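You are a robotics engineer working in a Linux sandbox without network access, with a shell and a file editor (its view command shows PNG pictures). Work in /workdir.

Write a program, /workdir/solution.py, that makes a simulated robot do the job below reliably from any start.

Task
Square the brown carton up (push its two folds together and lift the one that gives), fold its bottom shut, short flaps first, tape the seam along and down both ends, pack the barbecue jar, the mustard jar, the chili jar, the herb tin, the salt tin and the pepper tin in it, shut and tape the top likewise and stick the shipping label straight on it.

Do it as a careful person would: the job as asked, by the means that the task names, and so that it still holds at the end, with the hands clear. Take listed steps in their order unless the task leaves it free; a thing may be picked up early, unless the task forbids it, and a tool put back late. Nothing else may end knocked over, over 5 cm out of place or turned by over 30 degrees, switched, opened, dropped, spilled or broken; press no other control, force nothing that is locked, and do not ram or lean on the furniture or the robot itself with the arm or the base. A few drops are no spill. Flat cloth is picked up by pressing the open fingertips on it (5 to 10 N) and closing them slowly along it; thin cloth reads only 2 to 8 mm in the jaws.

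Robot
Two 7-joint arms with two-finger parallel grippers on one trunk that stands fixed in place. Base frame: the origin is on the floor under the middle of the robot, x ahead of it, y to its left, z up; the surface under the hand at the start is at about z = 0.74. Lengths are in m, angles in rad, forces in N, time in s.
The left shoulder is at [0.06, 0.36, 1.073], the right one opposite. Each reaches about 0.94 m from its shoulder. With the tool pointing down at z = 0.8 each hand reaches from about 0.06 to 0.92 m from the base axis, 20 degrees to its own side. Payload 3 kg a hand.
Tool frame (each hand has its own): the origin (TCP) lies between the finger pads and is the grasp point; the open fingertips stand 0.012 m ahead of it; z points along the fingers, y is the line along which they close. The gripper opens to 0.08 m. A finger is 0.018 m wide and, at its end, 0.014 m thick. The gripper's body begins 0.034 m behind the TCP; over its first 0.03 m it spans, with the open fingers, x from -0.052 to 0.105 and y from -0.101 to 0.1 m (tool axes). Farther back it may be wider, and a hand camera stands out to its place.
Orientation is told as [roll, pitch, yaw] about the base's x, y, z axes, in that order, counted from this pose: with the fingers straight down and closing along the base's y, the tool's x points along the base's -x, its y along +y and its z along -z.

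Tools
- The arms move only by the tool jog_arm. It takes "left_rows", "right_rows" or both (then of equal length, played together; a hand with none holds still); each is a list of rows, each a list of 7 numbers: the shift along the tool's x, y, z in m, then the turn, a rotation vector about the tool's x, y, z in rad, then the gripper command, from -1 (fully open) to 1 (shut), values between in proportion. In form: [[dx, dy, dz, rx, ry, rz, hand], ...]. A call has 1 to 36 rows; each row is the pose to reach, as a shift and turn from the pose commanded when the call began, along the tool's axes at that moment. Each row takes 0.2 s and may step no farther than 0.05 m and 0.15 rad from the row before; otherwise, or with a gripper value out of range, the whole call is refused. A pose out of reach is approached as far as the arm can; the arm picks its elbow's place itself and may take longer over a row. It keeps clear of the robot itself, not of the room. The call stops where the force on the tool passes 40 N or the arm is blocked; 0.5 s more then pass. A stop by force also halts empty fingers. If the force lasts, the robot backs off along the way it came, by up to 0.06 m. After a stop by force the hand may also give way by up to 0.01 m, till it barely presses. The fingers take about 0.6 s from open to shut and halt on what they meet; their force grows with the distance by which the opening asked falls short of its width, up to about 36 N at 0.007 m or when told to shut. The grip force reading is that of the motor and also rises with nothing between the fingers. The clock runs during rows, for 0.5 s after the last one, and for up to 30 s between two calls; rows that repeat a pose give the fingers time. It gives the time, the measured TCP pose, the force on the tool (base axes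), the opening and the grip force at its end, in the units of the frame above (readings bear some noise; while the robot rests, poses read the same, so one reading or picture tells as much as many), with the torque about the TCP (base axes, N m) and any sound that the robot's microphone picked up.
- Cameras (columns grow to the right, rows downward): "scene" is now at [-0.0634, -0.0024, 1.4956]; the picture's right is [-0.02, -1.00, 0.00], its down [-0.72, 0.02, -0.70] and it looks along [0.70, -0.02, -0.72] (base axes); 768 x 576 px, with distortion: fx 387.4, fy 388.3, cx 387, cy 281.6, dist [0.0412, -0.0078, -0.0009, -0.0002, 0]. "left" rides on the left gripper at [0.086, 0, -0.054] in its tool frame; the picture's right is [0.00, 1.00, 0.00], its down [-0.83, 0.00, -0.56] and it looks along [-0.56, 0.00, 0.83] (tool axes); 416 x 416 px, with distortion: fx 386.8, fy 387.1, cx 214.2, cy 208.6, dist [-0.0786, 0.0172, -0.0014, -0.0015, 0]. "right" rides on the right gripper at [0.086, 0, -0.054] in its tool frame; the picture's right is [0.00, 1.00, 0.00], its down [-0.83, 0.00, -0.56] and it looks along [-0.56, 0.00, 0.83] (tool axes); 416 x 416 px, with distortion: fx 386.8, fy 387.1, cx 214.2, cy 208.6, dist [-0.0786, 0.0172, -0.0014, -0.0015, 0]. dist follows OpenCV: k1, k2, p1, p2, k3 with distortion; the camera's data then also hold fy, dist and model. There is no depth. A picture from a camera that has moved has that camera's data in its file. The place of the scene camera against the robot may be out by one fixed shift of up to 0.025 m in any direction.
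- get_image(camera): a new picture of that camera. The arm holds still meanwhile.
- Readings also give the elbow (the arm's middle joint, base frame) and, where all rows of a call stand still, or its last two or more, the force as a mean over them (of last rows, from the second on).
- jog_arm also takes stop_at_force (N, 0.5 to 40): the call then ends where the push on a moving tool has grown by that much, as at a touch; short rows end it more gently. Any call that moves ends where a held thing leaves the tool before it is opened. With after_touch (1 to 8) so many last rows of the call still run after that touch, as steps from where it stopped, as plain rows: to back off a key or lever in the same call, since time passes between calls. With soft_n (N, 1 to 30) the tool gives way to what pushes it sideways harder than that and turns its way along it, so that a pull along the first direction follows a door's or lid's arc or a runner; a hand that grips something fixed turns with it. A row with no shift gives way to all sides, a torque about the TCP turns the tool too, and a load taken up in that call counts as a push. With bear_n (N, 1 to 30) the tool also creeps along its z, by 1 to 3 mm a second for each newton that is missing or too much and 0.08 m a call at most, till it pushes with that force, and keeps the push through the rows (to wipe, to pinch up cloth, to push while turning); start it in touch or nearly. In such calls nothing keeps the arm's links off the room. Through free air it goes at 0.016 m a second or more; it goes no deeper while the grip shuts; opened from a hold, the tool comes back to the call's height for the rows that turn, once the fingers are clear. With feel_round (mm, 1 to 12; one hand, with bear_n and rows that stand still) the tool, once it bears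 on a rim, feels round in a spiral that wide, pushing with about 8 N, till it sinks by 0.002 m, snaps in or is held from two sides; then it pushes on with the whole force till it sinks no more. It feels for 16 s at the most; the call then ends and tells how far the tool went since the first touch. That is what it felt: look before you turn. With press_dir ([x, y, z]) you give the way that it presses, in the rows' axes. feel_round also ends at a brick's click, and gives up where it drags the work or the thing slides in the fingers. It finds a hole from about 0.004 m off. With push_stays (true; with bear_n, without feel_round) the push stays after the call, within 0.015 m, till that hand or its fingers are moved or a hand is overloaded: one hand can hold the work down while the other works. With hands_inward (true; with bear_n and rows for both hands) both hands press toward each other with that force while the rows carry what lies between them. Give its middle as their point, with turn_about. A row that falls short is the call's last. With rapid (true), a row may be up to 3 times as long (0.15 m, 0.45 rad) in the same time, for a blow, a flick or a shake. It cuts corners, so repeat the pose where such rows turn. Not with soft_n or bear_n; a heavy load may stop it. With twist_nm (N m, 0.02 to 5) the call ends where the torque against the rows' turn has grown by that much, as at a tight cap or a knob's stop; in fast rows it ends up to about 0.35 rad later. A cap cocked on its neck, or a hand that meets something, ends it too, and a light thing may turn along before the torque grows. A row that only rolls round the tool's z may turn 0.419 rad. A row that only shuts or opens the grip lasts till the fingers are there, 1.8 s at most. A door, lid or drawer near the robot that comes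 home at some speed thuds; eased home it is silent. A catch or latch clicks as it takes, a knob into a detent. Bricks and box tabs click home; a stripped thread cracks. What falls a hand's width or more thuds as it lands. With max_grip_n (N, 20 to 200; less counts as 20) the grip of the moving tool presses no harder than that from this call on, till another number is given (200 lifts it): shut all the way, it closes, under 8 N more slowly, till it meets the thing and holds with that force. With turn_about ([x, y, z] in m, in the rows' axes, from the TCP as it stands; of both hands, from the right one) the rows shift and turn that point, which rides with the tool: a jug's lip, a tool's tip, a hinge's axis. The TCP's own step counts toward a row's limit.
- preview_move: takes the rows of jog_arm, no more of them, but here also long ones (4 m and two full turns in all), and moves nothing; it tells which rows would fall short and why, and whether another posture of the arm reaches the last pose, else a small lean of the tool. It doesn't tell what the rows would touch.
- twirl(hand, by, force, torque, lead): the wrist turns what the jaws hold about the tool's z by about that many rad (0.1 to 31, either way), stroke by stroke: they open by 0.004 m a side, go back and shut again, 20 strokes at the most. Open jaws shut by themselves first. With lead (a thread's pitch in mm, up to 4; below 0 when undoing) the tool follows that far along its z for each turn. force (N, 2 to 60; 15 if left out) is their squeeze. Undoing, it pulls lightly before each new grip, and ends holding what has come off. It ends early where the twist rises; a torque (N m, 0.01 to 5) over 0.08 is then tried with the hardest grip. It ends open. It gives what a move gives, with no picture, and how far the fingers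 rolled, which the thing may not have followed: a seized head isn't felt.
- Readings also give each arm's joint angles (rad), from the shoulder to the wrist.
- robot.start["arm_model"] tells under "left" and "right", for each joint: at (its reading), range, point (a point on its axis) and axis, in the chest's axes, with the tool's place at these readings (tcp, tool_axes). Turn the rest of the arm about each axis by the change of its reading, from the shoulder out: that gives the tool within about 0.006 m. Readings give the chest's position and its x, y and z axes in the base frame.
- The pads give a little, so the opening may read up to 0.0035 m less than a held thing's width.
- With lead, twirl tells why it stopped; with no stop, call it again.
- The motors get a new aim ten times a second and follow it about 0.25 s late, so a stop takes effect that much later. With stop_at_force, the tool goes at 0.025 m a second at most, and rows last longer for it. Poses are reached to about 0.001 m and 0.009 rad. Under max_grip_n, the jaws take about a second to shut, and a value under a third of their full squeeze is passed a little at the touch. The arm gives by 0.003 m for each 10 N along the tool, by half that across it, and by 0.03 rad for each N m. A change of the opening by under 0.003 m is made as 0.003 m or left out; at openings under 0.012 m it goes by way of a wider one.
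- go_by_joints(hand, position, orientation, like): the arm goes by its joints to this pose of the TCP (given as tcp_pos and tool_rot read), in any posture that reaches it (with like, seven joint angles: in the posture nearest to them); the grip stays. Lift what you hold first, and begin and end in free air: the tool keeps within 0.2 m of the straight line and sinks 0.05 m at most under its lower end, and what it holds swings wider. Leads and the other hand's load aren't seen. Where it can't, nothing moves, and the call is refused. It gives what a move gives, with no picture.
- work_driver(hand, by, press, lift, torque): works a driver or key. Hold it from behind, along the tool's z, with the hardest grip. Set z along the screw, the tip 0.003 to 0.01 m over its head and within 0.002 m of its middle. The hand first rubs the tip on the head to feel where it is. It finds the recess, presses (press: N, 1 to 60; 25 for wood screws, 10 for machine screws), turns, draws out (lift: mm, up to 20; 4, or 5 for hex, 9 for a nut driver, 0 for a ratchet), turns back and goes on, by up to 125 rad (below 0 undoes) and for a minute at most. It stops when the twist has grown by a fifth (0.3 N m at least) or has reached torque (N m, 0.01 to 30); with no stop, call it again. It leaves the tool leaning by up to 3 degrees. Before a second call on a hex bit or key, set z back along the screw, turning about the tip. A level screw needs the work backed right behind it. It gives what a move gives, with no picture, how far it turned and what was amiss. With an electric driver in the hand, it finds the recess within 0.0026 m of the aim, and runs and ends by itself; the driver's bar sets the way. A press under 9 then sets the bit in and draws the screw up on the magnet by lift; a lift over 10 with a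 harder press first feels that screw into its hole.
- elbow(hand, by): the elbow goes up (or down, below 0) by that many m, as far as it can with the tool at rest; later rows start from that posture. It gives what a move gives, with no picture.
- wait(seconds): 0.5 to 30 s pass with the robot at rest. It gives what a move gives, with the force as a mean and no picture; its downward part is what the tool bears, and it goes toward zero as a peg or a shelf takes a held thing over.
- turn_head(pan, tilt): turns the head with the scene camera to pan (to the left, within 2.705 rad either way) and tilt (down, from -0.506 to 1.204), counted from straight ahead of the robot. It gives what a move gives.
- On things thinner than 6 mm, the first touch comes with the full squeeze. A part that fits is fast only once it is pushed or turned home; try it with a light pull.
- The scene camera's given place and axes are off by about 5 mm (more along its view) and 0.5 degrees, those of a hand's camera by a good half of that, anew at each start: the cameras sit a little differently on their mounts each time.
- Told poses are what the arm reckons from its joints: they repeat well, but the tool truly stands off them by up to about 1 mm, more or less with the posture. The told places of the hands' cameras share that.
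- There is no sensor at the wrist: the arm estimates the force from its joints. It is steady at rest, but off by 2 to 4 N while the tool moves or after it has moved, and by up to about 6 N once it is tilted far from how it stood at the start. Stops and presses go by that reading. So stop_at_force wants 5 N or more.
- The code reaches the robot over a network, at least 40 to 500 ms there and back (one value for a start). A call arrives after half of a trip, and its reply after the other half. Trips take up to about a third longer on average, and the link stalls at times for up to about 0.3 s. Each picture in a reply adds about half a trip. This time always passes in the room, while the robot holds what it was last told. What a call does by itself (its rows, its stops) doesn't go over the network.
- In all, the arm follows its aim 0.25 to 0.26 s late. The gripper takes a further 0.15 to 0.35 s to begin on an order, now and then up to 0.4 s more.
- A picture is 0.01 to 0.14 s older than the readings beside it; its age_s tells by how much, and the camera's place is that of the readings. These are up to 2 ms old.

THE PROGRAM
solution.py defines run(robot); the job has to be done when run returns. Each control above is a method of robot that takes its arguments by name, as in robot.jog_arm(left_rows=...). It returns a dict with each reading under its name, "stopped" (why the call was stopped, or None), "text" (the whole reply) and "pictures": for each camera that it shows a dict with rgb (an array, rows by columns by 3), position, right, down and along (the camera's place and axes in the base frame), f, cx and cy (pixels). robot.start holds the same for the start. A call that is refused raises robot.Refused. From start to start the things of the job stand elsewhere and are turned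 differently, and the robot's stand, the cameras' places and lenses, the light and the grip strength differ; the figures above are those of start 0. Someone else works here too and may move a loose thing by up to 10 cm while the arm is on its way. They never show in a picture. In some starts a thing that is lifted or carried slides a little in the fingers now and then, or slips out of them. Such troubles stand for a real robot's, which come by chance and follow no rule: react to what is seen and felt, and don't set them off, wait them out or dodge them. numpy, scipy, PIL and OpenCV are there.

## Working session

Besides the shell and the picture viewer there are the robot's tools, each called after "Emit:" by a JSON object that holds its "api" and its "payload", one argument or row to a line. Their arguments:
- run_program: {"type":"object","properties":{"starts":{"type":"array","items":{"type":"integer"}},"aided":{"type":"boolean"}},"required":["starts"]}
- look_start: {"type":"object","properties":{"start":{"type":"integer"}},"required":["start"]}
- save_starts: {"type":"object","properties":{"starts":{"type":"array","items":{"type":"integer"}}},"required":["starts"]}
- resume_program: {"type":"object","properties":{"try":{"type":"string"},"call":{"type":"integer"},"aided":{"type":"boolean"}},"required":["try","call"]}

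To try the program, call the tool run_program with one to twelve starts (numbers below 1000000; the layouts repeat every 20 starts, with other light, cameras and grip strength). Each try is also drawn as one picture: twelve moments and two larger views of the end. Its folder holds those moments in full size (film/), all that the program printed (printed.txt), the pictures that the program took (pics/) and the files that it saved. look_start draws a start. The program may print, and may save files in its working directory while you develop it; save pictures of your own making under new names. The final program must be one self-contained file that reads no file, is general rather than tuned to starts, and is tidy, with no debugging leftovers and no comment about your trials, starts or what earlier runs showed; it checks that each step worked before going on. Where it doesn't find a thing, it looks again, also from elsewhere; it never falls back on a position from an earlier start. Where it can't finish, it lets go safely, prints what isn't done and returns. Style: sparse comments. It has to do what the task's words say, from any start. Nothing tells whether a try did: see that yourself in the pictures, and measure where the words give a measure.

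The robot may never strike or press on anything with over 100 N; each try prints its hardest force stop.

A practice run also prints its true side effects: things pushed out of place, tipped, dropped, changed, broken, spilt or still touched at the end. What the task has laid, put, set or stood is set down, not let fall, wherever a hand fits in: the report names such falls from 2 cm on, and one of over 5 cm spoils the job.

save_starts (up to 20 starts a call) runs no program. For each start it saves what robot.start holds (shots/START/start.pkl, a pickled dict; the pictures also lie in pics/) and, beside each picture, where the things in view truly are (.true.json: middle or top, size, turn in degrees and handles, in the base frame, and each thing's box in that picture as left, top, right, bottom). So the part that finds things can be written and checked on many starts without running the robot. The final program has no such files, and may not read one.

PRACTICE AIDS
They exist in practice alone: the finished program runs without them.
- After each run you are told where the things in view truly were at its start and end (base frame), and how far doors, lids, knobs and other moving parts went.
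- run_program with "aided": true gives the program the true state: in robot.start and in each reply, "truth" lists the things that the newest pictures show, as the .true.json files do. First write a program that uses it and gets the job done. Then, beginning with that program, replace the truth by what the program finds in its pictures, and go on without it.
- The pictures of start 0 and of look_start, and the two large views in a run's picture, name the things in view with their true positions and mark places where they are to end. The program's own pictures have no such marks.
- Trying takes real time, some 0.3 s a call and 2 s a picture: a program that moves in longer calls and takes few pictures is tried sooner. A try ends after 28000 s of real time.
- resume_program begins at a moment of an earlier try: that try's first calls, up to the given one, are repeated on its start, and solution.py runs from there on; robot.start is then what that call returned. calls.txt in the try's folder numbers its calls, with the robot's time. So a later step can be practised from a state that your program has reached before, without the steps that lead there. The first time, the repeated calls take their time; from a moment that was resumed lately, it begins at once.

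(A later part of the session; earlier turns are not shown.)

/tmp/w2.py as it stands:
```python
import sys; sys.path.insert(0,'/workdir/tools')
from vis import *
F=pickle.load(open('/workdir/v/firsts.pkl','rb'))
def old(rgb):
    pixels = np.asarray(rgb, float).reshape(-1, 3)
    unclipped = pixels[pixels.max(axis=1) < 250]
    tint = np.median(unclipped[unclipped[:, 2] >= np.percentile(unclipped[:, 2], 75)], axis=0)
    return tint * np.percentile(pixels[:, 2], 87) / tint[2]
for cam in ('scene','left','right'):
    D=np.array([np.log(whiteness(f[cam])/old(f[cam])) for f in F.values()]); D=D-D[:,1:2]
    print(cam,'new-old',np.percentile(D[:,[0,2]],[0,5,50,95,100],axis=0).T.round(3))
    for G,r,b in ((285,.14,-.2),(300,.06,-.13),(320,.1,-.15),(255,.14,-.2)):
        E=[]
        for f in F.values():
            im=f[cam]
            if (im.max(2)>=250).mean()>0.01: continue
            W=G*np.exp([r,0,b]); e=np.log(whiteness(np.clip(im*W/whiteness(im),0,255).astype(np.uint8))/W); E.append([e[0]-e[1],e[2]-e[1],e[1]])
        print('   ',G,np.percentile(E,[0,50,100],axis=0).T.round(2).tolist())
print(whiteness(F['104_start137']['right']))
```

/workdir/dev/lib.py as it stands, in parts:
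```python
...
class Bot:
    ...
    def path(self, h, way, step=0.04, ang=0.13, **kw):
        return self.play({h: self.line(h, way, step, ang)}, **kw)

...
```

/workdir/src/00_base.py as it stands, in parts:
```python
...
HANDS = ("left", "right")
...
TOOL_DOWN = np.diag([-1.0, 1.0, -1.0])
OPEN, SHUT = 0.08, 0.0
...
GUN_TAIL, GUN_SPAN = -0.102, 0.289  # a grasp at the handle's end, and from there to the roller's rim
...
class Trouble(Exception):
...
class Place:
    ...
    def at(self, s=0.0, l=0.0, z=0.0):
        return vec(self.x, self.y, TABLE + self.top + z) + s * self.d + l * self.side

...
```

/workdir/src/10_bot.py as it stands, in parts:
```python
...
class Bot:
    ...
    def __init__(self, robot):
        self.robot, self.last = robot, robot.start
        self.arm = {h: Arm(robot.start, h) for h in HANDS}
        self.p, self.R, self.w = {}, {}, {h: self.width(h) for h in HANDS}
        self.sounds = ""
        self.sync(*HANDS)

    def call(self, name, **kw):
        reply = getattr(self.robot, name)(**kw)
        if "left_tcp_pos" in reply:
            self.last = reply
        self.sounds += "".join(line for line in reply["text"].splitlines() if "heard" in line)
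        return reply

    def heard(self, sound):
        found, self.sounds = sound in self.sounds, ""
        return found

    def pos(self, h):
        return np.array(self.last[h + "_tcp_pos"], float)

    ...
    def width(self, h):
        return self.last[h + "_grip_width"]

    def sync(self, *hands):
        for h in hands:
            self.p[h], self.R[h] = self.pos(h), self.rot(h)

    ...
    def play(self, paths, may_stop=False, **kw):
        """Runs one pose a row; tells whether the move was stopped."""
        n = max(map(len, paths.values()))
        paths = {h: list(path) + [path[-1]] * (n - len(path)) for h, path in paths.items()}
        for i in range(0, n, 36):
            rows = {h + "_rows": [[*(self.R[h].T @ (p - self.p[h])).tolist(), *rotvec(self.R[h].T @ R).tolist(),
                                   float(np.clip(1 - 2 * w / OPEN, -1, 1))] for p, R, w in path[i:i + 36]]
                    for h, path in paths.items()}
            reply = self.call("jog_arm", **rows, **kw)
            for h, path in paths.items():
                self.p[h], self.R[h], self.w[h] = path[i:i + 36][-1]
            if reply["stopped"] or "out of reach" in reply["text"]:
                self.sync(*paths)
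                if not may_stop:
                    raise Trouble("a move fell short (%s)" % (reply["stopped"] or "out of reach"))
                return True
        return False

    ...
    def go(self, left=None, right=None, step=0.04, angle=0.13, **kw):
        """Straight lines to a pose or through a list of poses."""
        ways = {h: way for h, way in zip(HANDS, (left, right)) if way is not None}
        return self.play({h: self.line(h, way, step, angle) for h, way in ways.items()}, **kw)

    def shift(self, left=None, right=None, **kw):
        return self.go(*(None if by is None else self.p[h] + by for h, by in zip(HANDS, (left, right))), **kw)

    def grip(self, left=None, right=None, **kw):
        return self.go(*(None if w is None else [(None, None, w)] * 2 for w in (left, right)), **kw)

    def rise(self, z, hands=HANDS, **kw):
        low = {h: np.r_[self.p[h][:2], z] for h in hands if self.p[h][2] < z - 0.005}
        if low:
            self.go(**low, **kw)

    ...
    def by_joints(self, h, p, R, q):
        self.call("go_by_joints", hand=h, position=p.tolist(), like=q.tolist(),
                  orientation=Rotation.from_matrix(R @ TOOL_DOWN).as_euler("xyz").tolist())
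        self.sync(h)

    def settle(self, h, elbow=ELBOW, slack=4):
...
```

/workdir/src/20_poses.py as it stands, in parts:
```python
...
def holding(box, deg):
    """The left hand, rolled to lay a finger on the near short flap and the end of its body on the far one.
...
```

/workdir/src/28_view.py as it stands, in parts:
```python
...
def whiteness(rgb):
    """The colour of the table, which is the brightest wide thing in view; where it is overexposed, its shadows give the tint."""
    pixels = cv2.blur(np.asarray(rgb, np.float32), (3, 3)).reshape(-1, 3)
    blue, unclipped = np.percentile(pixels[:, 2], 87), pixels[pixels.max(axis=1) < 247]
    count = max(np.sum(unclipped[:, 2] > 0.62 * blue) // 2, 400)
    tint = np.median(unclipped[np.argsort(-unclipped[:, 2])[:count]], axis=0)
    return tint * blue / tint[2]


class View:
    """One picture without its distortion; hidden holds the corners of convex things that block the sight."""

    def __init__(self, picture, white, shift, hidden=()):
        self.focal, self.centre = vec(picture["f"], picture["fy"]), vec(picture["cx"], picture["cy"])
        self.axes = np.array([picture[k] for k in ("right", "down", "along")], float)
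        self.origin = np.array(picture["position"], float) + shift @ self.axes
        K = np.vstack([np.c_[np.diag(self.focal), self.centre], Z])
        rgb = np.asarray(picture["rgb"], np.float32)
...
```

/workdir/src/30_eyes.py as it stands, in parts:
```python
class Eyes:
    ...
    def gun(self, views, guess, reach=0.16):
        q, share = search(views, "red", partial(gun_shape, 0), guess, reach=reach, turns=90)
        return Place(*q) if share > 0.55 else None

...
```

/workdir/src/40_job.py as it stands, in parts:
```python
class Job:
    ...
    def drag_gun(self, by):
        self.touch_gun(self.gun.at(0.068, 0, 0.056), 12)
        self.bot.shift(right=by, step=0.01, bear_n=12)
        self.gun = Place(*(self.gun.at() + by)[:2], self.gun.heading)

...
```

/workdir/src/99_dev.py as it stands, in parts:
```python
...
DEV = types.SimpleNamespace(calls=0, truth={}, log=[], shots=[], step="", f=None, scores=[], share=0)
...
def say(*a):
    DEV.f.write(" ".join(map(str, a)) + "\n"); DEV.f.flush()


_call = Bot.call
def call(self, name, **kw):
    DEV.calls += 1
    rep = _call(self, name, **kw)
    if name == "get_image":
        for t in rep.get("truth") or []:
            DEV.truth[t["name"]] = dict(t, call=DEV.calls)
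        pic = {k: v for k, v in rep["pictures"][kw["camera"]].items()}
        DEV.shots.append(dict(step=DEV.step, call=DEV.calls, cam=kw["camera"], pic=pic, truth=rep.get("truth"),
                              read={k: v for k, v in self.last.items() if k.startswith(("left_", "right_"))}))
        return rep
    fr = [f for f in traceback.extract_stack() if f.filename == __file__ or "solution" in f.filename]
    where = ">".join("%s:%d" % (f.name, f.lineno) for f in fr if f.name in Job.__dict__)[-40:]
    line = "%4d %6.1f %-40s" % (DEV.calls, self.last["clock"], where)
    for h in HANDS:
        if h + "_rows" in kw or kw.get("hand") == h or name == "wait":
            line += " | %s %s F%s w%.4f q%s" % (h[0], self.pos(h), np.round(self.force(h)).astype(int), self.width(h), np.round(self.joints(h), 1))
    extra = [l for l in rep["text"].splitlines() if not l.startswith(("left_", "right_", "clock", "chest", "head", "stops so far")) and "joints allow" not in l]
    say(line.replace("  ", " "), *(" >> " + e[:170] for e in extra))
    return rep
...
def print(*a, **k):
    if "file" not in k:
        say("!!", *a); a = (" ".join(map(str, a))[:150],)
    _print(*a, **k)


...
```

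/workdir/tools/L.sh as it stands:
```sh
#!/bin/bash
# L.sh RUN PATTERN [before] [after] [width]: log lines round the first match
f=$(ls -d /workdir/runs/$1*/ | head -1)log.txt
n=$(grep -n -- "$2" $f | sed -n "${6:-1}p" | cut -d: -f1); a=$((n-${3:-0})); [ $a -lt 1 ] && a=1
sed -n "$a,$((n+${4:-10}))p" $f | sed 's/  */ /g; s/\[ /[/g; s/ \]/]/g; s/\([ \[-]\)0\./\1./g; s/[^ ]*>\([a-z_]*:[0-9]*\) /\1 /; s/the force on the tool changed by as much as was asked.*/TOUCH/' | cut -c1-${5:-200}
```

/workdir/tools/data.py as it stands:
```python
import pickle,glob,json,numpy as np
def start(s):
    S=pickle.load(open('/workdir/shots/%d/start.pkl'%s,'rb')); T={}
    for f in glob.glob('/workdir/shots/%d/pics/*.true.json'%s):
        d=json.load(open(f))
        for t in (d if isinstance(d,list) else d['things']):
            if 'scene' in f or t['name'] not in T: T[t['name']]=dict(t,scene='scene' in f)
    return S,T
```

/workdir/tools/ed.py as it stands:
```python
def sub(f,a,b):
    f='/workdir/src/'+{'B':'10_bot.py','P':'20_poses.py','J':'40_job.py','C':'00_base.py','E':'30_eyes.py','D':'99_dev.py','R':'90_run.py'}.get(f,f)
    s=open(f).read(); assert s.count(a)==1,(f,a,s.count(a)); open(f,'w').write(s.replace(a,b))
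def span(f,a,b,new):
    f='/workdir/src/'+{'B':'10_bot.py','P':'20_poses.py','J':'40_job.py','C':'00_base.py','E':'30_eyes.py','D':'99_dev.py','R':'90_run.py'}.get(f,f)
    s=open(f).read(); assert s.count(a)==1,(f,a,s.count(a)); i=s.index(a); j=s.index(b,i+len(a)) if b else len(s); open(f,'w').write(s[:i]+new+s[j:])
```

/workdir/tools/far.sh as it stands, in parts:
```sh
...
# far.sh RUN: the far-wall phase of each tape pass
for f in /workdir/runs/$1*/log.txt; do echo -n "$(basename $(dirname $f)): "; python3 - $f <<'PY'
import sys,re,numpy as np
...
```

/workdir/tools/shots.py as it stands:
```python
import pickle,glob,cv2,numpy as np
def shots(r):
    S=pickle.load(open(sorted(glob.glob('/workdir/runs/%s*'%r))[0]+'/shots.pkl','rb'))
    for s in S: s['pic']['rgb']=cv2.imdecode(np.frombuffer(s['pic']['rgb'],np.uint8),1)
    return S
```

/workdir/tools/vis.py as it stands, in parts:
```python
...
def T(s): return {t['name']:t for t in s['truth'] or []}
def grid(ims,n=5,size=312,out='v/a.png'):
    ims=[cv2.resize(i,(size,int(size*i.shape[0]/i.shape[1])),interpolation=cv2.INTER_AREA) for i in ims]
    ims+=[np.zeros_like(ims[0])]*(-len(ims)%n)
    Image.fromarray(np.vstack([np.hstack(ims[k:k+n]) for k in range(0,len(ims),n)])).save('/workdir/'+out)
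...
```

```bash
cd /workdir && python3 - <<'E'
import sys; sys.path.insert(0,'tools')
from ed import *
span('28_view.py','    blue, unclipped = np.percentile','class View','''    blue, unclipped = np.percentile(pixels[:, 2], 87), pixels[pixels.max(axis=1) < 247]
    grey = unclipped.min(axis=1)
    tint = np.median(unclipped[np.argsort(-grey)[:max(np.sum(grey > 0.62 * blue) // 2, 400)]], axis=0)
    return tint * blue / tint[2]


''')
E
python3 /tmp/w2.py | grep -v "^ \[" | sed -n 6,15p; tools/L.sh 104_start134 "!! tape the bottom" 3 3 200 1; echo; tools/L.sh 104_start134 "!! tape the bottom" 14 14 200 3
```

```text
left new-old [[-0.006 -0.004 -0.     0.004  0.004]
    285 [[-0.03, -0.01, -0.0], [-0.02, -0.01, 0.01], [-0.01, 0.0, 0.02]]
    300 [[-0.01, -0.0, 0.01], [-0.02, -0.0, 0.01], [-0.05, -0.03, -0.01]]
    320 [[-0.04, -0.02, 0.0], [-0.02, 0.01, 0.04], [-0.12, -0.09, -0.06]]
    255 [[-0.01, -0.0, 0.01], [-0.02, -0.01, 0.0], [-0.01, 0.0, 0.02]]
right new-old [[-0.126 -0.003  0.     0.003  0.004]
    285 [[-0.02, -0.0, 0.01], [-0.02, -0.01, 0.02], [-0.02, 0.0, 0.02]]
    300 [[-0.0, 0.0, 0.02], [-0.01, -0.0, 0.01], [-0.04, -0.03, -0.02]]
    320 [[-0.02, -0.01, 0.01], [-0.02, -0.0, 0.03], [-0.11, -0.08, -0.06]]
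    255 [[-0.01, 0.0, 0.01], [-0.02, -0.01, 0.0], [-0.0, 0.0, 0.01]]
 212 403.1 grip_gun:1592 | r [.551 -.433 .768] F[1 2 2] w0.0218 q[-.4 .5 .2 2.5 .1 -.1 -.5]
 213 405.7 take_gun:1617 | r [.551 -.433 1.059] F[1 2 -4] w0.0218 q[-.5 -.3 .4 2.4 .3 .7 -.5]
 214 409.5 tape:1789 | r [.678 -.397 1.129] F[-4 1 -6] w0.0000 q[-.6 .7 .4 1.1 .7 2. .9] >> heard: thud >> stopped in row 15 (right hand): the held thing left the tool; the commanded pose is now the m
!! tape the bottom: a move fell short (stopped in row 15 (right hand): the held thing left the tool; the commanded pose is now the measured one)
 215 410.6 let_go:1003 | l [.48 -.093 .943] F[-2 1 4] w0.0271 q[.4 .4 .5 1.9 -.2 .9 1.5] | r [.678 -.396 1.129] F[-4 1 -5] w0.0000 q[-.6 .7 .4 1.1 .7 2. .9]
 216 412.5 let_go:1019 | l [.48 -.094 .945] F[-1 0 4] w0.0468 q[.4 .4 .5 1.9 -.2 .9 1.5] | r [.677 -.396 1.129] F[-4 1 -5] w0.0199 q[-.6 .7 .4 1.1 .7 2. .9]
 217 413.8 let_go:1020 | l [.48 -.093 1.001] F[-1 0 -1] w0.0470 q[.4 .3 .5 1.9 -.2 1. 1.4] | r [.689 -.422 1.17] F[-2 0 -5] w0.0199 q[-.6 .9 .4 .8 .8 2.2 1.]

 305 574.4 park:1034 | l [.3 .5 1.13] F[0 1 1] w0.0800 q[-.8 -.9 .2 2.7 .2 1.4 -.7]
 306 578.1 seek:1039 | r [.521 -.149 1.1] F[1 0 1] w0.0594 q[-. -.2 .5 2.2 .1 1.1 .4]
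 307 578.9 seek:1039 | r [.519 -.148 1.1] F[1 0 1] w0.0594 q[-. -.2 .5 2.2 .1 1.1 .4]
 see dropped_gun [.797 -.203 252.144] L0.72 S0.63 .26 180 | {'centre': [.588, -.409, .769], 'yaw': 10.0, 'tilt': 0, 'call': 260}
 309 581.7 seek:1039 | r [.625 -.202 1.101] F[1 0 0] w0.0594 q[-.1 .1 .4 1.9 -. 1.2 .3]
 310 582.5 seek:1039 | r [.627 -.204 1.099] F[0 1 0] w0.0594 q[-.1 .1 .4 1.9 -. 1.2 .3]
 see dropped_gun [.798 -.203 250.845] L0.74 S0.60 .34 180 | {'centre': [.588, -.409, .769], 'yaw': 10.0, 'tilt': 0, 'call': 260}
 312 586.3 touch_gun:1672 | r [.777 -.268 1.04] F[-1 1 1] w0.0097 q[-.1 .6 .3 1.3 -.2 1.3 .2]
 313 587.2 touch_gun:1672 | r [.776 -.268 1.039] F[0 1 1] w0.0097 q[-.1 .6 .3 1.3 -.2 1.2 .2]
 314 589.2 touch_gun:1673 | r [.776 -.268 .821] F[1 0 1] w0.0097 q[-.1 .9 .3 1.4 -.3 .9 .3]
 315 590.9 touch_gun:1674 | r [.777 -.268 .811] F[1 0 2] w0.0097 q[-.1 .9 .3 1.4 -.3 .8 .3] >> stopped in row 5 (right hand): TOUCH
 316 592.4 touch_gun:1675 | r [.778 -.27 .81] F[2 -3 12] w0.0101 q[-.1 .9 .2 1.4 -.3 .8 .3]
 317 600.2 drag_gun:1679 | r [.487 -.472 .81] F[2 4 11] w0.0099 q[-.5 .3 .2 2.6 -.2 .3 -.1]
 318 601.3 drag_gun:1679 | r [.483 -.476 .81] F[0 0 2] w0.0097 q[-.5 .3 .2 2.6 -.2 .3 -.1] >> stopped in row 1 (right hand): the force on the tool passed its limit at 40 N (the readings are from after
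!! tape the bottom: a move fell short (stopped in row 1 (right hand): the force on the tool passed its limit at 40 N (the readings are from after the stop); the commanded pose is now the measured one)
 319 602.4 let_go:1003 | l [.3 .5 1.13] F[0 0 -1] w0.0800 q[-.8 -.9 .2 2.7 .2 1.4 -.7] | r [.483 -.476 .81] F[0 0 2] w0.0097 q[-.5 .3 .2 2.6 -.2 .3 -.1]
 320 604.0 let_go:1019 | l [.3 .5 1.13] F[0 0 -1] w0.0800 q[-.8 -.9 .2 2.7 .2 1.4 -.7] | r [.483 -.475 .81] F[0 1 1] w0.0296 q[-.5 .3 .2 2.6 -.2 .3 -.1]
 321 605.3 let_go:1020 | l [.3 .5 1.19] F[0 0 -2] w0.0800 q[-.8 -.9 .2 2.5 .1 1.5 -.7] | r [.483 -.476 .87] F[1 2 0] w0.0296 q[-.6 .1 .3 2.6 -. .5 -.2]
 322 607.0 let_go:1021 | r [.481 -.476 1.069] F[0 1 1] w0.0296 q[-.5 -.3 .3 2.4 .1 1. -.3]
 323 610.7 stand_over:1100 | l [.459 .092 1.146] F[0 -1 0] w0.0800 q[-.4 -.4 .9 2.1 .3 1.3 -.7] | r [.616 -.208 1.146] F[1 0 2] w0.0800 q[-.2 .1 .4 1.8 -. 1.3 -1.8]
 324 612.4 stand_over:1100 | l [.459 .092 1.145] F[0 0 1] w0.0800 q[.1 -.3 .5 2.2 .1 1.2 -.6]
 325 613.7 stand_over:1100 | l [.459 .092 1.145] F[0 0 1] w0.0800 q[.4 -.3 .2 2.2 .1 1.2 -.5]
 326 614.7 stand_over:1100 | l [.459 .087 1.146] F[-1 0 -2] w0.0800 q[.4 -.2 .2 2.1 .1 1.3 -.5] | r [.617 -.202 1.146] F[0 0 1] w0.0800 q[-.2 .1 .4 1.8 -. 1.3 -1.8]
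 see box [.538 -.058 28.552] S0.90 .90 err 0 mm -.4 deg [45. 46. 90. 90.] | bbf=44.8 fbf=44.4 lbf=86.9 rbf=86.9
 329 616.2 park:1034 | l [.46 .098 1.146] F[0 -1 1] w0.0800 q[.4 -.3 .2 2.2 .1 1.2 -.5]
 330 619.6 park:1034 | l [.301 .5 1.133] F[0 -2 -1] w0.0800 q[-.2 -1. -.2 2.7 -.2 1.4 -.3]
 331 622.2 park:1034 | l [.3 .5 1.13] F[-1 0 -1] w0.0800 q[-.8 -.9 .2 2.7 .2 1.4 -.7]
 332 623.0 park:1034 | l [.3 .5 1.13] F[-1 -1 0] w0.0800 q[-.8 -.9 .2 2.7 .2 1.4 -.7]
 333 626.7 seek:1039 | r [.628 -.203 1.101] F[0 1 2] w0.0601 q[-.1 .1 .3 1.9 -. 1.2 .3]
```

```bash
cd /workdir && grep -H "passed its limit" runs/09[6-9]*/log.txt runs/10*/log.txt runs/08[5-9]*/log.txt runs/09[0-4]*/log.txt 2>/dev/null | grep -v '!!' | grep -v 103_start121 | sed 's/  */ /g; s/q\[.*\] >>/>>/; s/the force on the tool.*//; s/\/log.txt//' | cut -c1-190; echo; tools/L.sh 104_start135 "!! put the tape gun" 40 0 170 | grep -v "park\|stand_over" | tail -28
```

```text
runs/100_start112: 47 75.4 r_site:1346>set_aside:1272>set_down:1255 | l [0.595 0.279 0.809] F[-1 0 -1] w0.0500 >> stopped in row 8 (left hand): 
runs/104_start134: 318 601.3 tape:1780>recover_gun:1728>drag_gun:1679 | r [ 0.483 -0.476 0.81 ] F[0 0 2] w0.0097 >> stopped in row 1 (right hand): 
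runs/085_start66: 528 881.6 pt:950>tried:942>tape:1632>hold_box:1606 | l [0.549 0.037 0.861] F[3 0 1] w0.0750 >> stopped in row 16 (left hand): 
runs/086_start31: 36 50.2 t:957>tried:947>let_go:969>set_down:1193 | l [0.344 0.264 0.828] F[0 0 1] w0.0000 >> stopped in row 6 (left hand): 
runs/087_start58: 118 189.0 attempt:959>tried:951 | l [0.376 0.294 0.842] F[-3 4 -2] w0.0486 >> stopped in row 9 (left hand): 
runs/094_start77: 670 1068.0 tape:1773>recover_gun:1721>drag_gun:1673 | r [ 0.525 -0.267 0.81 ] F[ 1 -2 0] w0.0103 >> stopped in row 2 (right hand): 
runs/094_start77: 701 1113.5 tape:1773>recover_gun:1721>drag_gun:1673 | r [ 0.553 -0.27 0.81 ] F[ 0 -2 0] w0.0092 >> stopped in row 3 (right hand): 

 349 597.8 seek:1044 | r [.505 -.272 1.11] F[-1 -1 -2] w0.0605 q[. -.3 .2 2.3 .1 1.1 -.1]
 see gun NONE L0.29 S0.06 .06 
 see gun NONE L0.49 S0.48 .48 
 355 606.1 seek:1039 | r [.504 -.274 .99] F[-2 0 0] w0.0605 q[-.7 -.3 .9 2.5 .3 .8 -.2]
 356 607.6 seek:1039 | r [.504 -.273 .99] F[0 -1 -1] w0.0605 q[-.3 -.2 .5 2.5 .1 .8 -.1]
 357 608.9 seek:1039 | r [.504 -.273 .99] F[0 -1 0] w0.0605 q[-. -.2 .2 2.5 .1 .8 -.1]
 358 609.8 seek:1039 | r [.505 -.273 .99] F[-1 -1 0] w0.0605 q[-. -.2 .2 2.5 .1 .8 -.1]
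 see gun NONE L0.29 S0.28 .28 
 360 612.1 seek:1044 | r [.506 -.273 1.11] F[-2 0 -1] w0.0605 q[-. -.3 .2 2.3 .1 1.2 -.1]
 see gun NONE L0.27 S0.07 .07 
 see gun NONE L0.49 S0.48 .48 
 366 620.5 seek:1039 | r [.504 -.275 .99] F[-3 0 -1] w0.0605 q[-.7 -.3 .9 2.5 .3 .9 -.2]
 367 622.9 seek:1039 | r [.504 -.273 .99] F[0 1 -1] w0.0605 q[-.3 -.2 .5 2.5 .1 .8 -.1]
 368 624.2 seek:1039 | r [.505 -.273 .991] F[0 0 1] w0.0605 q[-.1 -.2 .3 2.5 .1 .8 -.1]
 369 625.0 seek:1039 | r [.504 -.272 .99] F[0 0 1] w0.0605 q[-.1 -.2 .3 2.5 .1 .8 -.1]
 see gun NONE L0.30 S0.09 .09 
 371 626.6 seek:1044 | r [.505 -.272 1.109] F[-1 -2 -1] w0.0605 q[. -.3 .2 2.3 .1 1.2 -.1]
 see gun NONE L0.27 S0.07 .07 
 see gun NONE L0.49 S0.48 .48 
 377 634.3 seek:1039 | r [.505 -.272 .991] F[-2 -1 -1] w0.0605 q[-.7 -.3 .9 2.5 .3 .9 -.2]
 378 635.9 seek:1039 | r [.505 -.273 .99] F[-1 2 1] w0.0605 q[-.3 -.2 .5 2.5 .1 .8 -.1]
 379 637.2 seek:1039 | r [.505 -.273 .991] F[-2 2 0] w0.0605 q[-. -.2 .2 2.5 . .8 -.1]
 380 638.0 seek:1039 | r [.504 -.272 .989] F[-2 0 0] w0.0605 q[-. -.2 .2 2.5 . .8 -.1]
 see gun NONE L0.31 S0.09 .09 
 382 639.6 seek:1044 | r [.504 -.272 1.109] F[-2 -1 -2] w0.0605 q[. -.3 .2 2.3 .1 1.2 -.1]
 see gun NONE L0.27 S0.06 .06 
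 see gun NONE L0.49 S0.48 .48 
!! put the tape gun back: can't find the tape gun
```

```bash
cd /workdir && tools/L.sh 104_start135 "!! tape the bottom" 8 5 190; echo ...; tools/L.sh 104_start135 "!! put the tape gun" 0 70 170 | grep "see\|gun:\|===" | head -24; echo; tools/L.sh 094_start77 "drag_gun:1673" 3 2 200 1;  tools/L.sh 094_start77 "passed its limit" 3 0 200 1; tools/L.sh 094_start77 "passed its limit" 3 0 200 3
```

```text
 277 500.4 tape:1792 | r [.326 -.104 1.032] F[-8 -2 -6] w0.0218 q[.3 -.3 -.1 2.8 1.3 1.5 -.1]
 278 501.4 tape:1792 | r [.339 -.096 1.041] F[-12 -4 -6] w0.0222 q[.3 -.2 -.1 2.7 1.3 1.5 .] >> heard: snap
 279 503.5 lift_gun:1628 | r [.341 -.153 1.148] F[-4 0 -6] w0.0218 q[.2 -.5 -.2 2.7 1.1 1.7 .3]
 280 504.7 tape:1794 | l [.458 .119 1.037] F[-2 0 -1] w0.0749 q[.9 -.4 -.3 2.7 .6 .3 -1.]
 281 506.6 lift_gun:1628 | r [.341 -.153 1.148] F[-3 0 -6] w0.0218 q[.2 -.5 -.2 2.7 1.1 1.7 .3]
 282 507.4 return_gun:1635 | r [.341 -.181 1.148] F[-2 0 -4] w0.0218 q[.2 -.5 -.3 2.7 1.1 1.7 .2]
 283 510.7 return_gun:1635 | r [.524 -.27 1.03] F[-1 1 -2] w0.0218 q[.1 -.3 .1 2.6 . .6 -.1]
 284 511.8 return_gun:1635 | r [.524 -.268 1.03] F[0 -1 0] w0.0000 q[.1 -.3 .1 2.6 .1 .6 -.1] >> heard: thud >> stopped in row 1 (right hand): the held thing left the tool; the commanded pos
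!! tape the bottom: a move fell short (stopped in row 1 (right hand): the held thing left the tool; the commanded pose is now the measured one)
 285 512.9 let_go:1003 | l [.458 .119 1.037] F[-2 -1 -1] w0.0749 q[.9 -.4 -.3 2.7 .6 .3 -1.] | r [.524 -.268 1.03] F[0 -1 0] w0.0000 q[.1 -.3 .1 2.6 .1 .6 -.1]
 286 514.4 let_go:1019 | l [.458 .119 1.037] F[-2 -1 -1] w0.0800 q[.9 -.4 -.3 2.7 .6 .3 -1.] | r [.524 -.268 1.03] F[0 -1 0] w0.0199 q[.1 -.3 .1 2.6 .1 .6 -.1]
 287 515.8 let_go:1020 | l [.448 .134 1.091] F[0 1 -1] w0.0800 q[.7 -.5 -.2 2.7 .4 .4 -.9] | r [.516 -.27 1.09] F[-3 -1 1] w0.0199 q[.1 -.4 .1 2.5 .1 .8 -.1]
 288 519.3 stand_over:1100 | l [.433 .17 1.146] F[1 -1 0] w0.0800 q[.5 -.4 -. 2.3 -. 1.3 -.5] | r [.603 -.13 1.146] F[-2 -1 -1] w0.0800 q[.4 .1 . 1.8 -. 1.3 -1.7]
 289 520.1 stand_over:1100 | l [.432 .16 1.145] F[0 -2 0] w0.0800 q[.5 -.4 -. 2.3 -. 1.3 -.5] | r [.604 -.122 1.145] F[-1 -1 -1] w0.0800 q[.4 .1 .1 1.7 -. 1.3 -1.7]
...
 see box [.517 .023 32.117] S0.79 .79 err 3 mm .1 deg [91. 90. 90. 90.] | bw=92.2 lw=87.8 rw=87.8
 400 665.3 seek:1039 | r [.354 -.269 1.099] F[0 0 0] w0.0601 q[-. -.8 .3 2.7 .2 1.3 .1]
 401 666.1 seek:1039 | r [.354 -.268 1.101] F[-1 0 0] w0.0601 q[-. -.8 .3 2.7 .2 1.3 .1]
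 see dropped_gun [.503 -.354 26.53] L0.86 S0.58 .13 err 5 mm -2.5 deg BAD 180 | {'centre': [.536, -.354, .767], 'yaw': 29.0, 'tilt': 176, 'call': 402}
 403 668.0 seek:1039 | r [.341 -.354 1.101] F[-1 2 0] w0.0601 q[-.1 -.9 .1 2.8 .1 1.3 -.1]
 404 668.8 seek:1039 | r [.34 -.355 1.101] F[0 2 0] w0.0601 q[-.1 -.9 .1 2.8 .1 1.3 -.1]
 see dropped_gun [.501 -.354 27.162] L0.96 S0.54 .10 err 4 mm -1.8 deg 180 | {'centre': [.536, -.354, .767], 'yaw': 29.0, 'tilt': 176, 'call': 405}
 406 671.4 hang_gun:1693 | r [.41 -.401 1.01] F[-2 0 -1] w0.0499 q[-. -.5 -.1 2.8 -. .9 -.6]
 407 672.2 hang_gun:1693 | r [.41 -.401 1.01] F[-1 -1 0] w0.0499 q[-.1 -.5 -.1 2.8 -. .9 -.6]
 408 674.0 hang_gun:1694 | r [.411 -.401 .8] F[-3 0 0] w0.0499 q[-. .1 -.1 2.8 .1 .2 -.6]
 409 676.3 hang_gun:1695 | r [.41 -.401 .76] F[0 0 0] w0.0499 q[-.1 .3 -. 2.8 .1 . -.7]
 410 678.9 hang_gun:1696 | r [.41 -.401 .76] F[0 0 0] w0.0218 q[-.1 .3 -. 2.8 .1 . -.7]
 411 684.6 hang_gun:1697 | r [.411 -.402 1.12] F[-2 -2 -7] w0.0218 q[-. -.6 -.1 2.5 -. 1.2 -.6]
 412 689.7 hang_gun:1701 | r [.623 -.246 1.12] F[-2 0 -5] w0.0218 q[.4 . -.2 1.9 . 1.2 -3.2]
 413 691.2 hang_gun:1701 | r [.622 -.246 1.121] F[-1 1 -6] w0.0218 q[.1 . .1 1.9 -. 1.2 -3.2]
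 414 692.1 hang_gun:1701 | r [.622 -.245 1.119] F[-1 1 -6] w0.0218 q[.1 . .1 1.9 -. 1.2 -3.2]
 415 696.4 hang_gun:1702 | r [.622 -.246 1.05] F[-2 -2 -5] w0.0218 q[.2 -.1 .1 2.5 .2 . -3.3]
 416 698.5 hang_gun:1703 | r [.621 -.246 1.026] F[0 -1 -2] w0.0218 q[.2 -. . 2.5 .3 -.1 -3.5] >> stopped in row 7 (right hand): TOUCH
 417 706.3 hang_gun:1706 | r [.405 -.295 .859] F[-2 0 0] w0.0218 q[.2 -.1 .1 3. .1 . -3.3]
 418 709.8 hang_gun:1706 | r [.425 -.289 .769] F[-2 -2 -2] w0.0218 q[.3 .3 -.1 2.8 .2 .1 -3.3]
 419 712.0 hang_gun:1708 | r [.425 -.29 .768] F[-1 0 0] w0.0499 q[.3 .3 -. 2.8 .2 .1 -3.3]
 420 714.4 seek:1039 | r [.424 -.291 1.099] F[0 -2 -2] w0.0499 q[.3 -.6 -.1 2.6 -.1 1.2 -3.1]
 421 720.1 seek:1039 | r [.355 -.268 1.099] F[-1 0 -2] w0.0601 q[-.4 -.9 .6 2.7 .4 1.4 -.1]
 422 721.6 seek:1039 | r [.354 -.268 1.1] F[-2 0 -1] w0.0601 q[.1 -.8 .2 2.7 .2 1.3 .2]

 667 1064.0 touch_gun:1667 | r [.517 -.266 .822] F[1 -1 0] w0.0103 q[-. .3 .2 2.5 -.1 .4 .3]
 668 1065.6 touch_gun:1668 | r [.518 -.266 .811] F[0 -1 0] w0.0104 q[. .3 .2 2.5 -.2 .3 .3] >> stopped in row 6 (right hand): TOUCH
 669 1067.0 touch_gun:1669 | r [.519 -.266 .81] F[2 2 11] w0.0100 q[. .3 .2 2.5 -.2 .3 .3]
 670 1068.0 drag_gun:1673 | r [.525 -.267 .81] F[1 -2 0] w0.0103 q[. .3 .2 2.5 -.2 .4 .3] >> stopped in row 2 (right hand): the force on the tool passed its limit at 40 N (the readings are from after 
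!! tape the top: a move fell short (stopped in row 2 (right hand): the force on the tool passed its limit at 40 N (the readings are from after the stop); the commanded pose is now the measured one)
 671 1069.0 let_go:1004 | l [.299 .501 1.13] F[-2 0 0] w0.0800 q[-2.4 1.4 2.4 2.6 -.8 1.8 .4] | r [.525 -.267 .81] F[0 -2 -1] w0.0103 q[. .3 .2 2.5 -.2 .3 .3]
 667 1064.0 touch_gun:1667 | r [.517 -.266 .822] F[1 -1 0] w0.0103 q[-. .3 .2 2.5 -.1 .4 .3]
 668 1065.6 touch_gun:1668 | r [.518 -.266 .811] F[0 -1 0] w0.0104 q[. .3 .2 2.5 -.2 .3 .3] >> stopped in row 6 (right hand): TOUCH
 669 1067.0 touch_gun:1669 | r [.519 -.266 .81] F[2 2 11] w0.0100 q[. .3 .2 2.5 -.2 .3 .3]
 670 1068.0 drag_gun:1673 | r [.525 -.267 .81] F[1 -2 0] w0.0103 q[. .3 .2 2.5 -.2 .4 .3] >> stopped in row 2 (right hand): the force on the tool passed its limit at 40 N (the readings are from after 
 698 1109.5 touch_gun:1667 | r [.543 -.269 .821] F[-1 -1 0] w0.0092 q[-.2 .3 .3 2.4 -.3 .4 .4]
 699 1111.1 touch_gun:1668 | r [.545 -.268 .811] F[1 -1 1] w0.0093 q[-.2 .4 .3 2.4 -.3 .4 .4] >> stopped in row 5 (right hand): TOUCH
 700 1112.5 touch_gun:1669 | r [.546 -.268 .81] F[2 1 11] w0.0090 q[-.2 .4 .3 2.4 -.3 .4 .4]
 701 1113.5 drag_gun:1673 | r [.553 -.27 .81] F[0 -2 0] w0.0092 q[-.2 .4 .3 2.4 -.3 .4 .4] >> stopped in row 3 (right hand): the force on the tool passed its limit at 40 N (the readings are from after
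```

```bash
cd /workdir && tools/L.sh 104_start135 "!! tape the bottom" 0 45 190 | grep "see\|==="; cat > /tmp/t135.py <<'E'
import sys; sys.path.insert(0,'/workdir/tools')
from vis import *
S=shots('104_start135')
G=[g for g in S if g.get('what')=='dropped_gun']
print([(g['call'],T(g).get('red tape gun',{}).get('tilt')) for g in G])
grid([g['pic']['rgb'] for g in G[:4]],4,416)
E
python3 /tmp/t135.py
```

```text
 see box [.518 .023 31.975] S0.83 .83 err 3 mm -.0 deg [90. 90. 90. 90.] | bw=92.2 lw=87.8 rw=87.8
 296 530.6 seek:1039 | r [.354 -.267 1.099] F[-1 1 -1] w0.0601 q[.1 -.8 .2 2.7 .1 1.2 .2]
 297 531.4 seek:1039 | r [.354 -.268 1.1] F[0 1 -1] w0.0601 q[.1 -.8 .2 2.7 .1 1.3 .2]
 see dropped_gun [.49 -.31 21.652] L0.94 S0.52 .13 err 2 mm .7 deg 0 | {'centre': [.514, -.283, .769], 'yaw': 21.0, 'tilt': 0, 'call': 298}
 299 533.0 seek:1039 | r [.34 -.311 1.1] F[-1 -2 0] w0.0601 q[.1 -.9 .1 2.8 .1 1.3 .1]
 300 533.8 seek:1039 | r [.34 -.31 1.1] F[0 -2 0] w0.0601 q[.1 -.9 .1 2.7 .1 1.3 .1]
 see dropped_gun [.489 -.311 21.602] L0.97 S0.52 .09 err 2 mm .6 deg 0 | {'centre': [.514, -.283, .769], 'yaw': 21.0, 'tilt': 0, 'call': 301}
 see box [.518 .024 31.991] S0.84 .84 err 3 mm -.0 deg [90. 90. 90. 90.] | bw=92.2 lw=87.8 rw=87.8
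 see taped 1.00
 see taped 1.00
 see taped 1.00
 see taped 1.00
=== 7 put the tape gun back (after call 311)
 312 548.6 seek:1039 | r [.347 -.171 1.06] F[-3 1 -2] w0.0800 q[.4 -.6 .2 2.7 .1 1.1 -.1]
 313 550.3 seek:1039 | r [.471 -.318 .99] F[-2 1 0] w0.0601 q[.2 -.3 -.1 2.6 -. .8 -.3]
 314 551.2 seek:1039 | r [.471 -.317 .99] F[-2 1 -1] w0.0601 q[.2 -.3 -.1 2.6 -. .8 -.3]
 see gun [.489 -.312 21.627] S0.98 .98 err 1 mm .6 deg 
 316 552.9 seek:1039 | r [.503 -.452 .996] F[0 1 -3] w0.0601 q[-. -.2 -.2 2.5 -. .8 -.]
 317 554.4 seek:1039 | r [.503 -.451 .996] F[-2 0 -2] w0.0601 q[-.4 -.2 .2 2.5 . .8 -.1]
 318 555.3 seek:1039 | r [.503 -.451 .994] F[-2 0 -1] w0.0601 q[-.4 -.2 .2 2.5 . .8 -.1]
 see label [.542 -.457 -8.29] L0.60 S0.69 .69 err 1 mm -.3 deg 
 320 557.1 seek:1039 | r [.47 -.319 .99] F[-1 -1 1] w0.0601 q[-.1 -.3 .3 2.6 .1 .8 -.4]
 321 557.9 seek:1039 | r [.471 -.319 .99] F[-1 -2 0] w0.0601 q[-.2 -.3 .3 2.6 .1 .8 -.4]
 see gun [.49 -.312 21.64] S0.98 .98 err 2 mm .6 deg 
 328 568.1 seek:1039 | r [.481 -.289 .96] F[-2 -1 -2] w0.0480 q[-.2 -.2 .3 2.6 .1 .7 -.3]
[(298, 0), (301, 0), (402, 176), (405, 176), (424, 0)]
```

View /workdir/v/a.png

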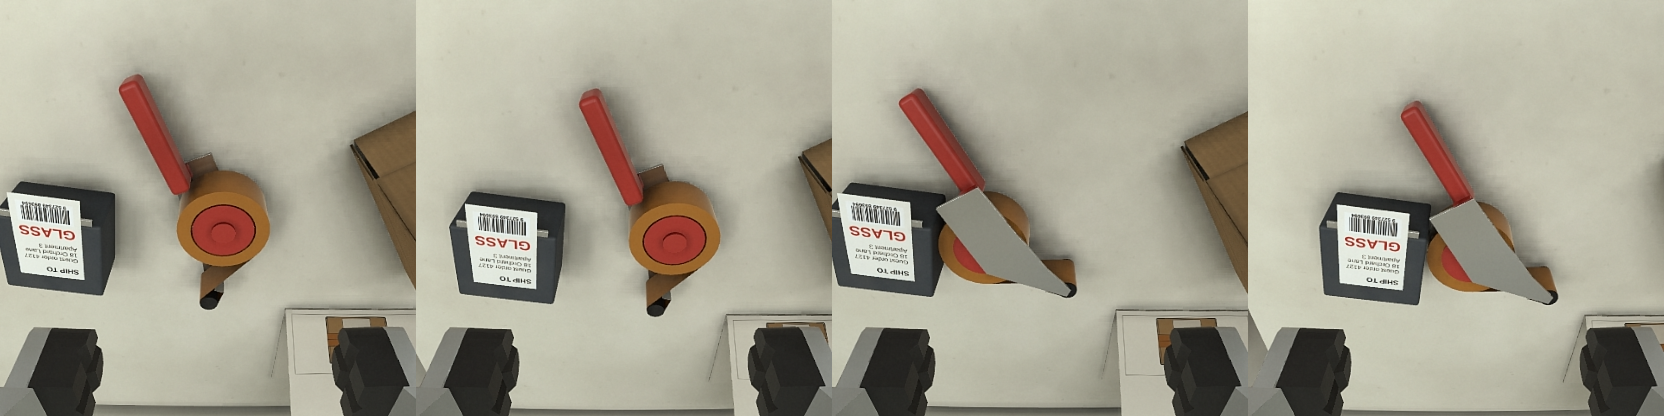

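```bash
cd /workdir && tools/L.sh 104_start135 "^ 328 " 0 21 210
```

```text
 328 568.1 seek:1039 | r [.481 -.289 .96] F[-2 -1 -2] w0.0480 q[-.2 -.2 .3 2.6 .1 .7 -.3]
 329 569.5 seek:1039 | r [.463 -.296 .99] F[-1 0 -3] w0.0601 q[-.1 -.3 .3 2.6 .1 .8 -.3]
 330 570.3 seek:1039 | r [.462 -.296 .99] F[-1 0 -4] w0.0601 q[-.1 -.3 .3 2.6 .1 .8 -.3]
 see gun [.482 -.289 22.174] S0.98 .98 err 1 mm .2 deg 
 332 572.2 grip_gun:1590 | r [.481 -.289 .815] F[-2 0 0] w0.0480 q[-.2 .2 .4 2.8 .2 -.1 -.5]
 333 574.7 grip_gun:1591 | r [.482 -.29 .769] F[-1 0 2] w0.0480 q[-.1 .4 .3 2.7 .2 -.2 -.5]
 334 576.9 grip_gun:1592 | r [.481 -.29 .769] F[-2 -1 1] w0.0218 q[-.1 .4 .3 2.7 .2 -.2 -.5]
 335 580.3 take_gun:1617 | r [.482 -.29 1.059] F[0 1 -5] w0.0218 q[-.4 -.5 .5 2.6 .5 .8 -.6]
 336 581.3 return_gun:1635 | r [.524 -.269 1.032] F[-2 -1 0] w0.0222 q[-.5 -.4 .7 2.6 .4 .6 -.3]
 337 582.0 return_gun:1635 | r [.524 -.269 1.03] F[-1 0 -1] w0.0000 q[-.5 -.4 .7 2.6 .4 .6 -.3] >> heard: thud >> stopped (right hand): the held thing left the tool; the commanded pose is now the measured one
 338 582.9 return_gun:1635 | r [.524 -.268 1.031] F[-1 0 0] w0.0000 q[-.5 -.4 .7 2.6 .4 .6 -.3]
 339 584.9 return_gun:1636 | r [.525 -.269 .787] F[-1 -1 0] w0.0000 q[. .4 -. 2.5 -1. -.1 .7]
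 340 586.9 return_gun:1637 | r [.525 -.268 .768] F[-1 2 2] w0.0000 q[.2 .5 -.2 2.5 -1. -.2 .8]
 341 588.6 return_gun:1638 | r [.524 -.263 .768] F[-4 10 2] w0.0468 q[.2 .5 -.2 2.5 -1. -.2 .8]
 342 589.6 return_gun:1639 | r [.524 -.269 .814] F[0 -1 -1] w0.0484 q[-.1 .3 .2 2.6 -.9 -. .7]
 343 591.1 seek:1039 | r [.524 -.269 .96] F[0 1 -1] w0.0484 q[-.6 -.2 .9 2.6 .4 .4 -.3]
 344 592.6 seek:1039 | r [.505 -.273 .99] F[-2 0 0] w0.0605 q[-.7 -.3 .9 2.5 .3 .8 -.2]
 345 594.1 seek:1039 | r [.505 -.273 .99] F[-1 -1 0] w0.0605 q[-.3 -.2 .5 2.5 .1 .8 -.1]
 346 595.4 seek:1039 | r [.505 -.274 .99] F[-1 -1 0] w0.0605 q[-.1 -.2 .3 2.5 .1 .8 -.1]
 347 596.2 seek:1039 | r [.504 -.272 .99] F[0 -2 0] w0.0605 q[-.1 -.2 .3 2.5 .1 .8 -.1]
 see gun NONE L0.27 S0.08 .08 
 349 597.8 seek:1044 | r [.505 -.272 1.11] F[-1 -1 -2] w0.0605 q[. -.3 .2 2.3 .1 1.1 -.1]
```

```bash
cd /workdir && grep -h ">> stopped (" runs/0[7-9]*/log.txt runs/1*/log.txt | sed 's/.*>\([a-z_]*\):[0-9]* *|.*>> stopped/\1/' | cut -c1-120 | sort | uniq -c; cat src/35_tape.py; grep -n "SHUT" src/40_job.py | cut -c1-140
```

```text
      1 return_gun (right hand): the held thing left the tool; the commanded pose is now the measured one


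class TapeRun:
    """One strip: up the far wall, back along the seam and down the near wall.

    A key is (s, z, rise, force, facing): the roller's place, the handle's rise, the push and the degrees by
    which the pressed face's normal is turned from up. The faces are placed by the force that they give."""

    END = HALF_L + CARD
    TAIL = 0.046

    def __init__(self, bot, box):
        self.bot, self.box = bot, box
        self.proud = {90: 0.0, 0: 0.0, -90: 0.0}
        self.key = self.free = self.width = None

    def normal(self, facing):
        return Z * cos(facing) + self.box.d * sin(facing)

    def give(self, rise, facing):
        lever = np.cross(gun_pose(self.box, 0, 0, rise)[0] - self.box.at(), self.normal(facing))
        return 0.0004 + 0.0004 * abs(sin(facing)) + 0.03 * norm(lever) ** 2

    def pose(self, s, z, rise, force, facing):
        s += np.interp(s, [-0.1, 0.1], [-self.proud[-90], self.proud[90]])
        return moved(gun_pose(self.box, s, z + self.proud[0], rise), -self.normal(facing) * force * self.give(rise, facing))

    def roll(self, *keys):
        self.bot.play({"right": [self.pose(*k) for k in blend([self.key, *keys], (0.008, 0.006, 3, 2, 23))]})
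        self.key = keys[-1]

    def felt(self):
        return (self.bot.force("right") - self.free) @ self.normal(self.key[4])

    def pried(self):
        return self.bot.width("right") - self.width

    def push(self, more):
        _, _, rise, _, facing = self.key
        self.proud[facing] -= np.clip(more * self.give(rise, facing), -0.005, 0.005)
        self.roll(self.key)

    def settle(self, slack=1.8):
        """To the key's force, or to less where the handle pries the grip open."""
        eased = False
        for _ in range(7):
            lack = (self.key[3] if self.pried() < 0.0003 else 6) - self.felt()
            if abs(lack) < slack or (lack > 0 and self.pried() > 0.0015):
                return
            if eased and lack > 0:  # friction makes the reading jump when the arm turns back
                return self.push(0.5 * lack)
            self.push(0.8 * lack)
            eased = lack < 0
        raise Trouble("the roller doesn't find the carton")

    def catch(self):
        """Pushes harder till the tape is heard to take; a weak grip that this pries open is eased again."""
        for _ in range(14):
            if self.bot.heard("rip") or self.pried() > 0.003 or self.felt() > 8:
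                self.proud[90] += 8 * max(self.pried() - 0.0005, 0)
                return self.roll(self.key)
            self.push(1.2 if self.pried() < 0.0003 else 3)
        raise Trouble("the roller doesn't find the carton")

    def start(self):
        bot, wall = self.bot, self.END + ROLLER_R
        self.key = (wall + 0.012, -self.TAIL, 88, 0, 90)
        bot.travel(right=self.pose(wall + 0.012, 0.03, 85, 0, 90))
        bot.settle("right", 0.0, 1)  # turns the shoulder out of the handle's way
        bot.go(right=self.pose(*self.key), step=0.02)
        self.free, self.width, bot.sounds = bot.force("right"), bot.width("right"), ""
        self.roll((wall, -self.TAIL, 90, 5, 90))
        self.catch()
        if self.pried() < 0.0003 and self.felt() < 7:
            self.push(1.2)
        self.roll((wall, -0.018, 90, 5, 90))
        self.catch()
        self.roll((wall, -0.002, 90, 5, 90), (wall - 0.01, ROLLER_R + 0.002, 88, 0, 45), (self.END - 0.009, ROLLER_R + 0.002, 84, 0, 0))
        self.free = np.r_[self.free[:2], min(self.free[2], bot.force("right")[2])]
        self.roll((self.END - 0.009, ROLLER_R, 84, 8, 0))
        self.settle()
        self.roll((self.END - 0.03, ROLLER_R, 80, 8, 0))
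        self.settle()
        if not bot.heard("rip"):
            raise Trouble("the tape doesn't take")

    def along(self):
        for s, rise in ((0.085, 58), (0.02, 48), (-0.05, 44), (0.015 - self.END, 42)):
            self.roll((s, ROLLER_R, rise, 8, 0))
            self.settle()

    def finish(self):
        """The roller comes off the edge before it presses again; it would wedge on it otherwise."""
        bot, wall = self.bot, -self.END - ROLLER_R
        self.roll((-self.END, ROLLER_R, 38, 8, 0), (wall - 0.003, 0.002, 30, 0, -45), (wall - 0.006, -0.012, 25, 0, -90))
        self.free = bot.force("right")
        for z, force in ((-0.012, 6), (-0.03, 6.5), (-self.TAIL, 6.5)):
            self.roll((wall, z, 23, force, -90))
            self.settle()
        bot.heard("snap")
        for rise in (46, 52, 57, 62):
            self.roll((wall, -self.TAIL, rise, 5, -90))
            if bot.heard("snap"):
                break
66:        carried = self.gun_home and bot.w["right"] == SHUT
300:        bot.grip(SHUT)
544:        bot.grip(SHUT, SHUT)
545:        bot.play(dict(zip(HANDS, zip(*(hold(box, SHUT) for box in path)))))
645:        bot.grip(right=SHUT)
749:        bot.grip(right=SHUT, max_grip_n=20)
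861:        bot.go(right=[(None, None, w) for w in (0.03, 0.02, 0.01, SHUT, SHUT)])
867:        bot.travel(right=label_pose(edge[0] + Z * 0.24, label.heading + 20, 90, SHUT))
877:            return label_pose(far + r * (Z * sin(up) - box.d * cos(up)) - Z * 0.001, box.heading, pitch, SHUT)
```

```bash
cd /workdir && python3 - <<'E'
import sys; sys.path.insert(0,'tools')
from ed import *
sub('B','''        self.sounds = ""
        self.sync(*HANDS)
''','''        self.sounds, self.holding = "", set()
        self.sync(*HANDS)
''')
sub('B','''if "heard" in line)
        return reply
''','''if "heard" in line)
        if any(self.width(h) < 0.01 for h in self.holding):
            self.holding.clear()
            raise Trouble("the thing in the hand slipped out")
        return reply
''')
sub('B','''        for i in range(0, n, 36):
''','''        self.holding -= {h for h, path in paths.items() if path[-1][2] != SHUT}
        for i in range(0, n, 36):
''')
sub('B','''    def rise(self, z, hands''','''    def clasp(self, h, name, least, most, **kw):
        """From here on till the hand opens, every call checks that the thing is still in it."""
        self.grip(**{h: SHUT}, **kw)
        if not least < self.width(h) < most:
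            raise Trouble("missed the " + name)
        self.holding.add(h)

    def rise(self, z, hands''')
sub('B','''        self.call("go_by_joints", hand=h, position=p.tolist(), like=q.tolist(),
                  orientation=Rotation.from_matrix(R @ TOOL_DOWN).as_euler("xyz").tolist())
        self.sync(h)
''','''        reply = self.call("go_by_joints", hand=h, position=p.tolist(), like=q.tolist(),
                          orientation=Rotation.from_matrix(R @ TOOL_DOWN).as_euler("xyz").tolist())
        self.sync(h)
        if reply["stopped"]:
            raise Trouble("a move fell short (%s)" % reply["stopped"])
''')
sub('J','''        bot.grip(SHUT)
        if not 0.043 < bot.width("left") < widest:
            raise Trouble("missed the " + name)
''','''        bot.clasp("left", name, 0.043, widest)
''')
sub('J','''        bot.grip(right=SHUT)
        if not 0.014 < bot.width("right") < 0.028:
            raise Trouble("missed the tape gun")
''','''        bot.clasp("right", "tape gun", 0.014, 0.028)
''')
sub('J','''        bot.grip(right=SHUT, max_grip_n=20)
        bot.go(right=gun.at(GUN_TAIL, 0, 0.38), step=0.015)
        if bot.width("right") < 0.014:
            raise Trouble("missed the tape gun")
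''','''        bot.clasp("right", "tape gun", 0.014, 0.046, max_grip_n=20)
        bot.go(right=gun.at(GUN_TAIL, 0, 0.38), step=0.015)
''')
sub('J',"self.bot.shift(right=by, step=0.01, bear_n=12)","self.bot.shift(right=by, step=0.012, bear_n=12)")
sub('D','''    rep = _call(self, name, **kw)
''','''    try:
        rep = _call(self, name, **kw)
    except Trouble:
        say("%4d %6.1f SLIP" % (DEV.calls, self.last["clock"]), self.pos("left"), self.pos("right"), traceback.extract_stack()[-4].name, self.last["text"].count("thud"))
        raise
''')
E
grep -n "self.w\[" src/10_bot.py
```

```text
119:                self.p[h], self.R[h], self.w[h] = path[i:i + 36][-1]
128:        p0, R0, w0 = self.p[h], self.R[h], self.w[h]
176:        goals = {h: (*goal, self.w[h])[:3] for h, goal in zip(HANDS, (left, right)) if goal is not None}
217:        self.play({h: [(self.p[h], self.R[h], self.w[h])] * 4}, bear_n=force,
```

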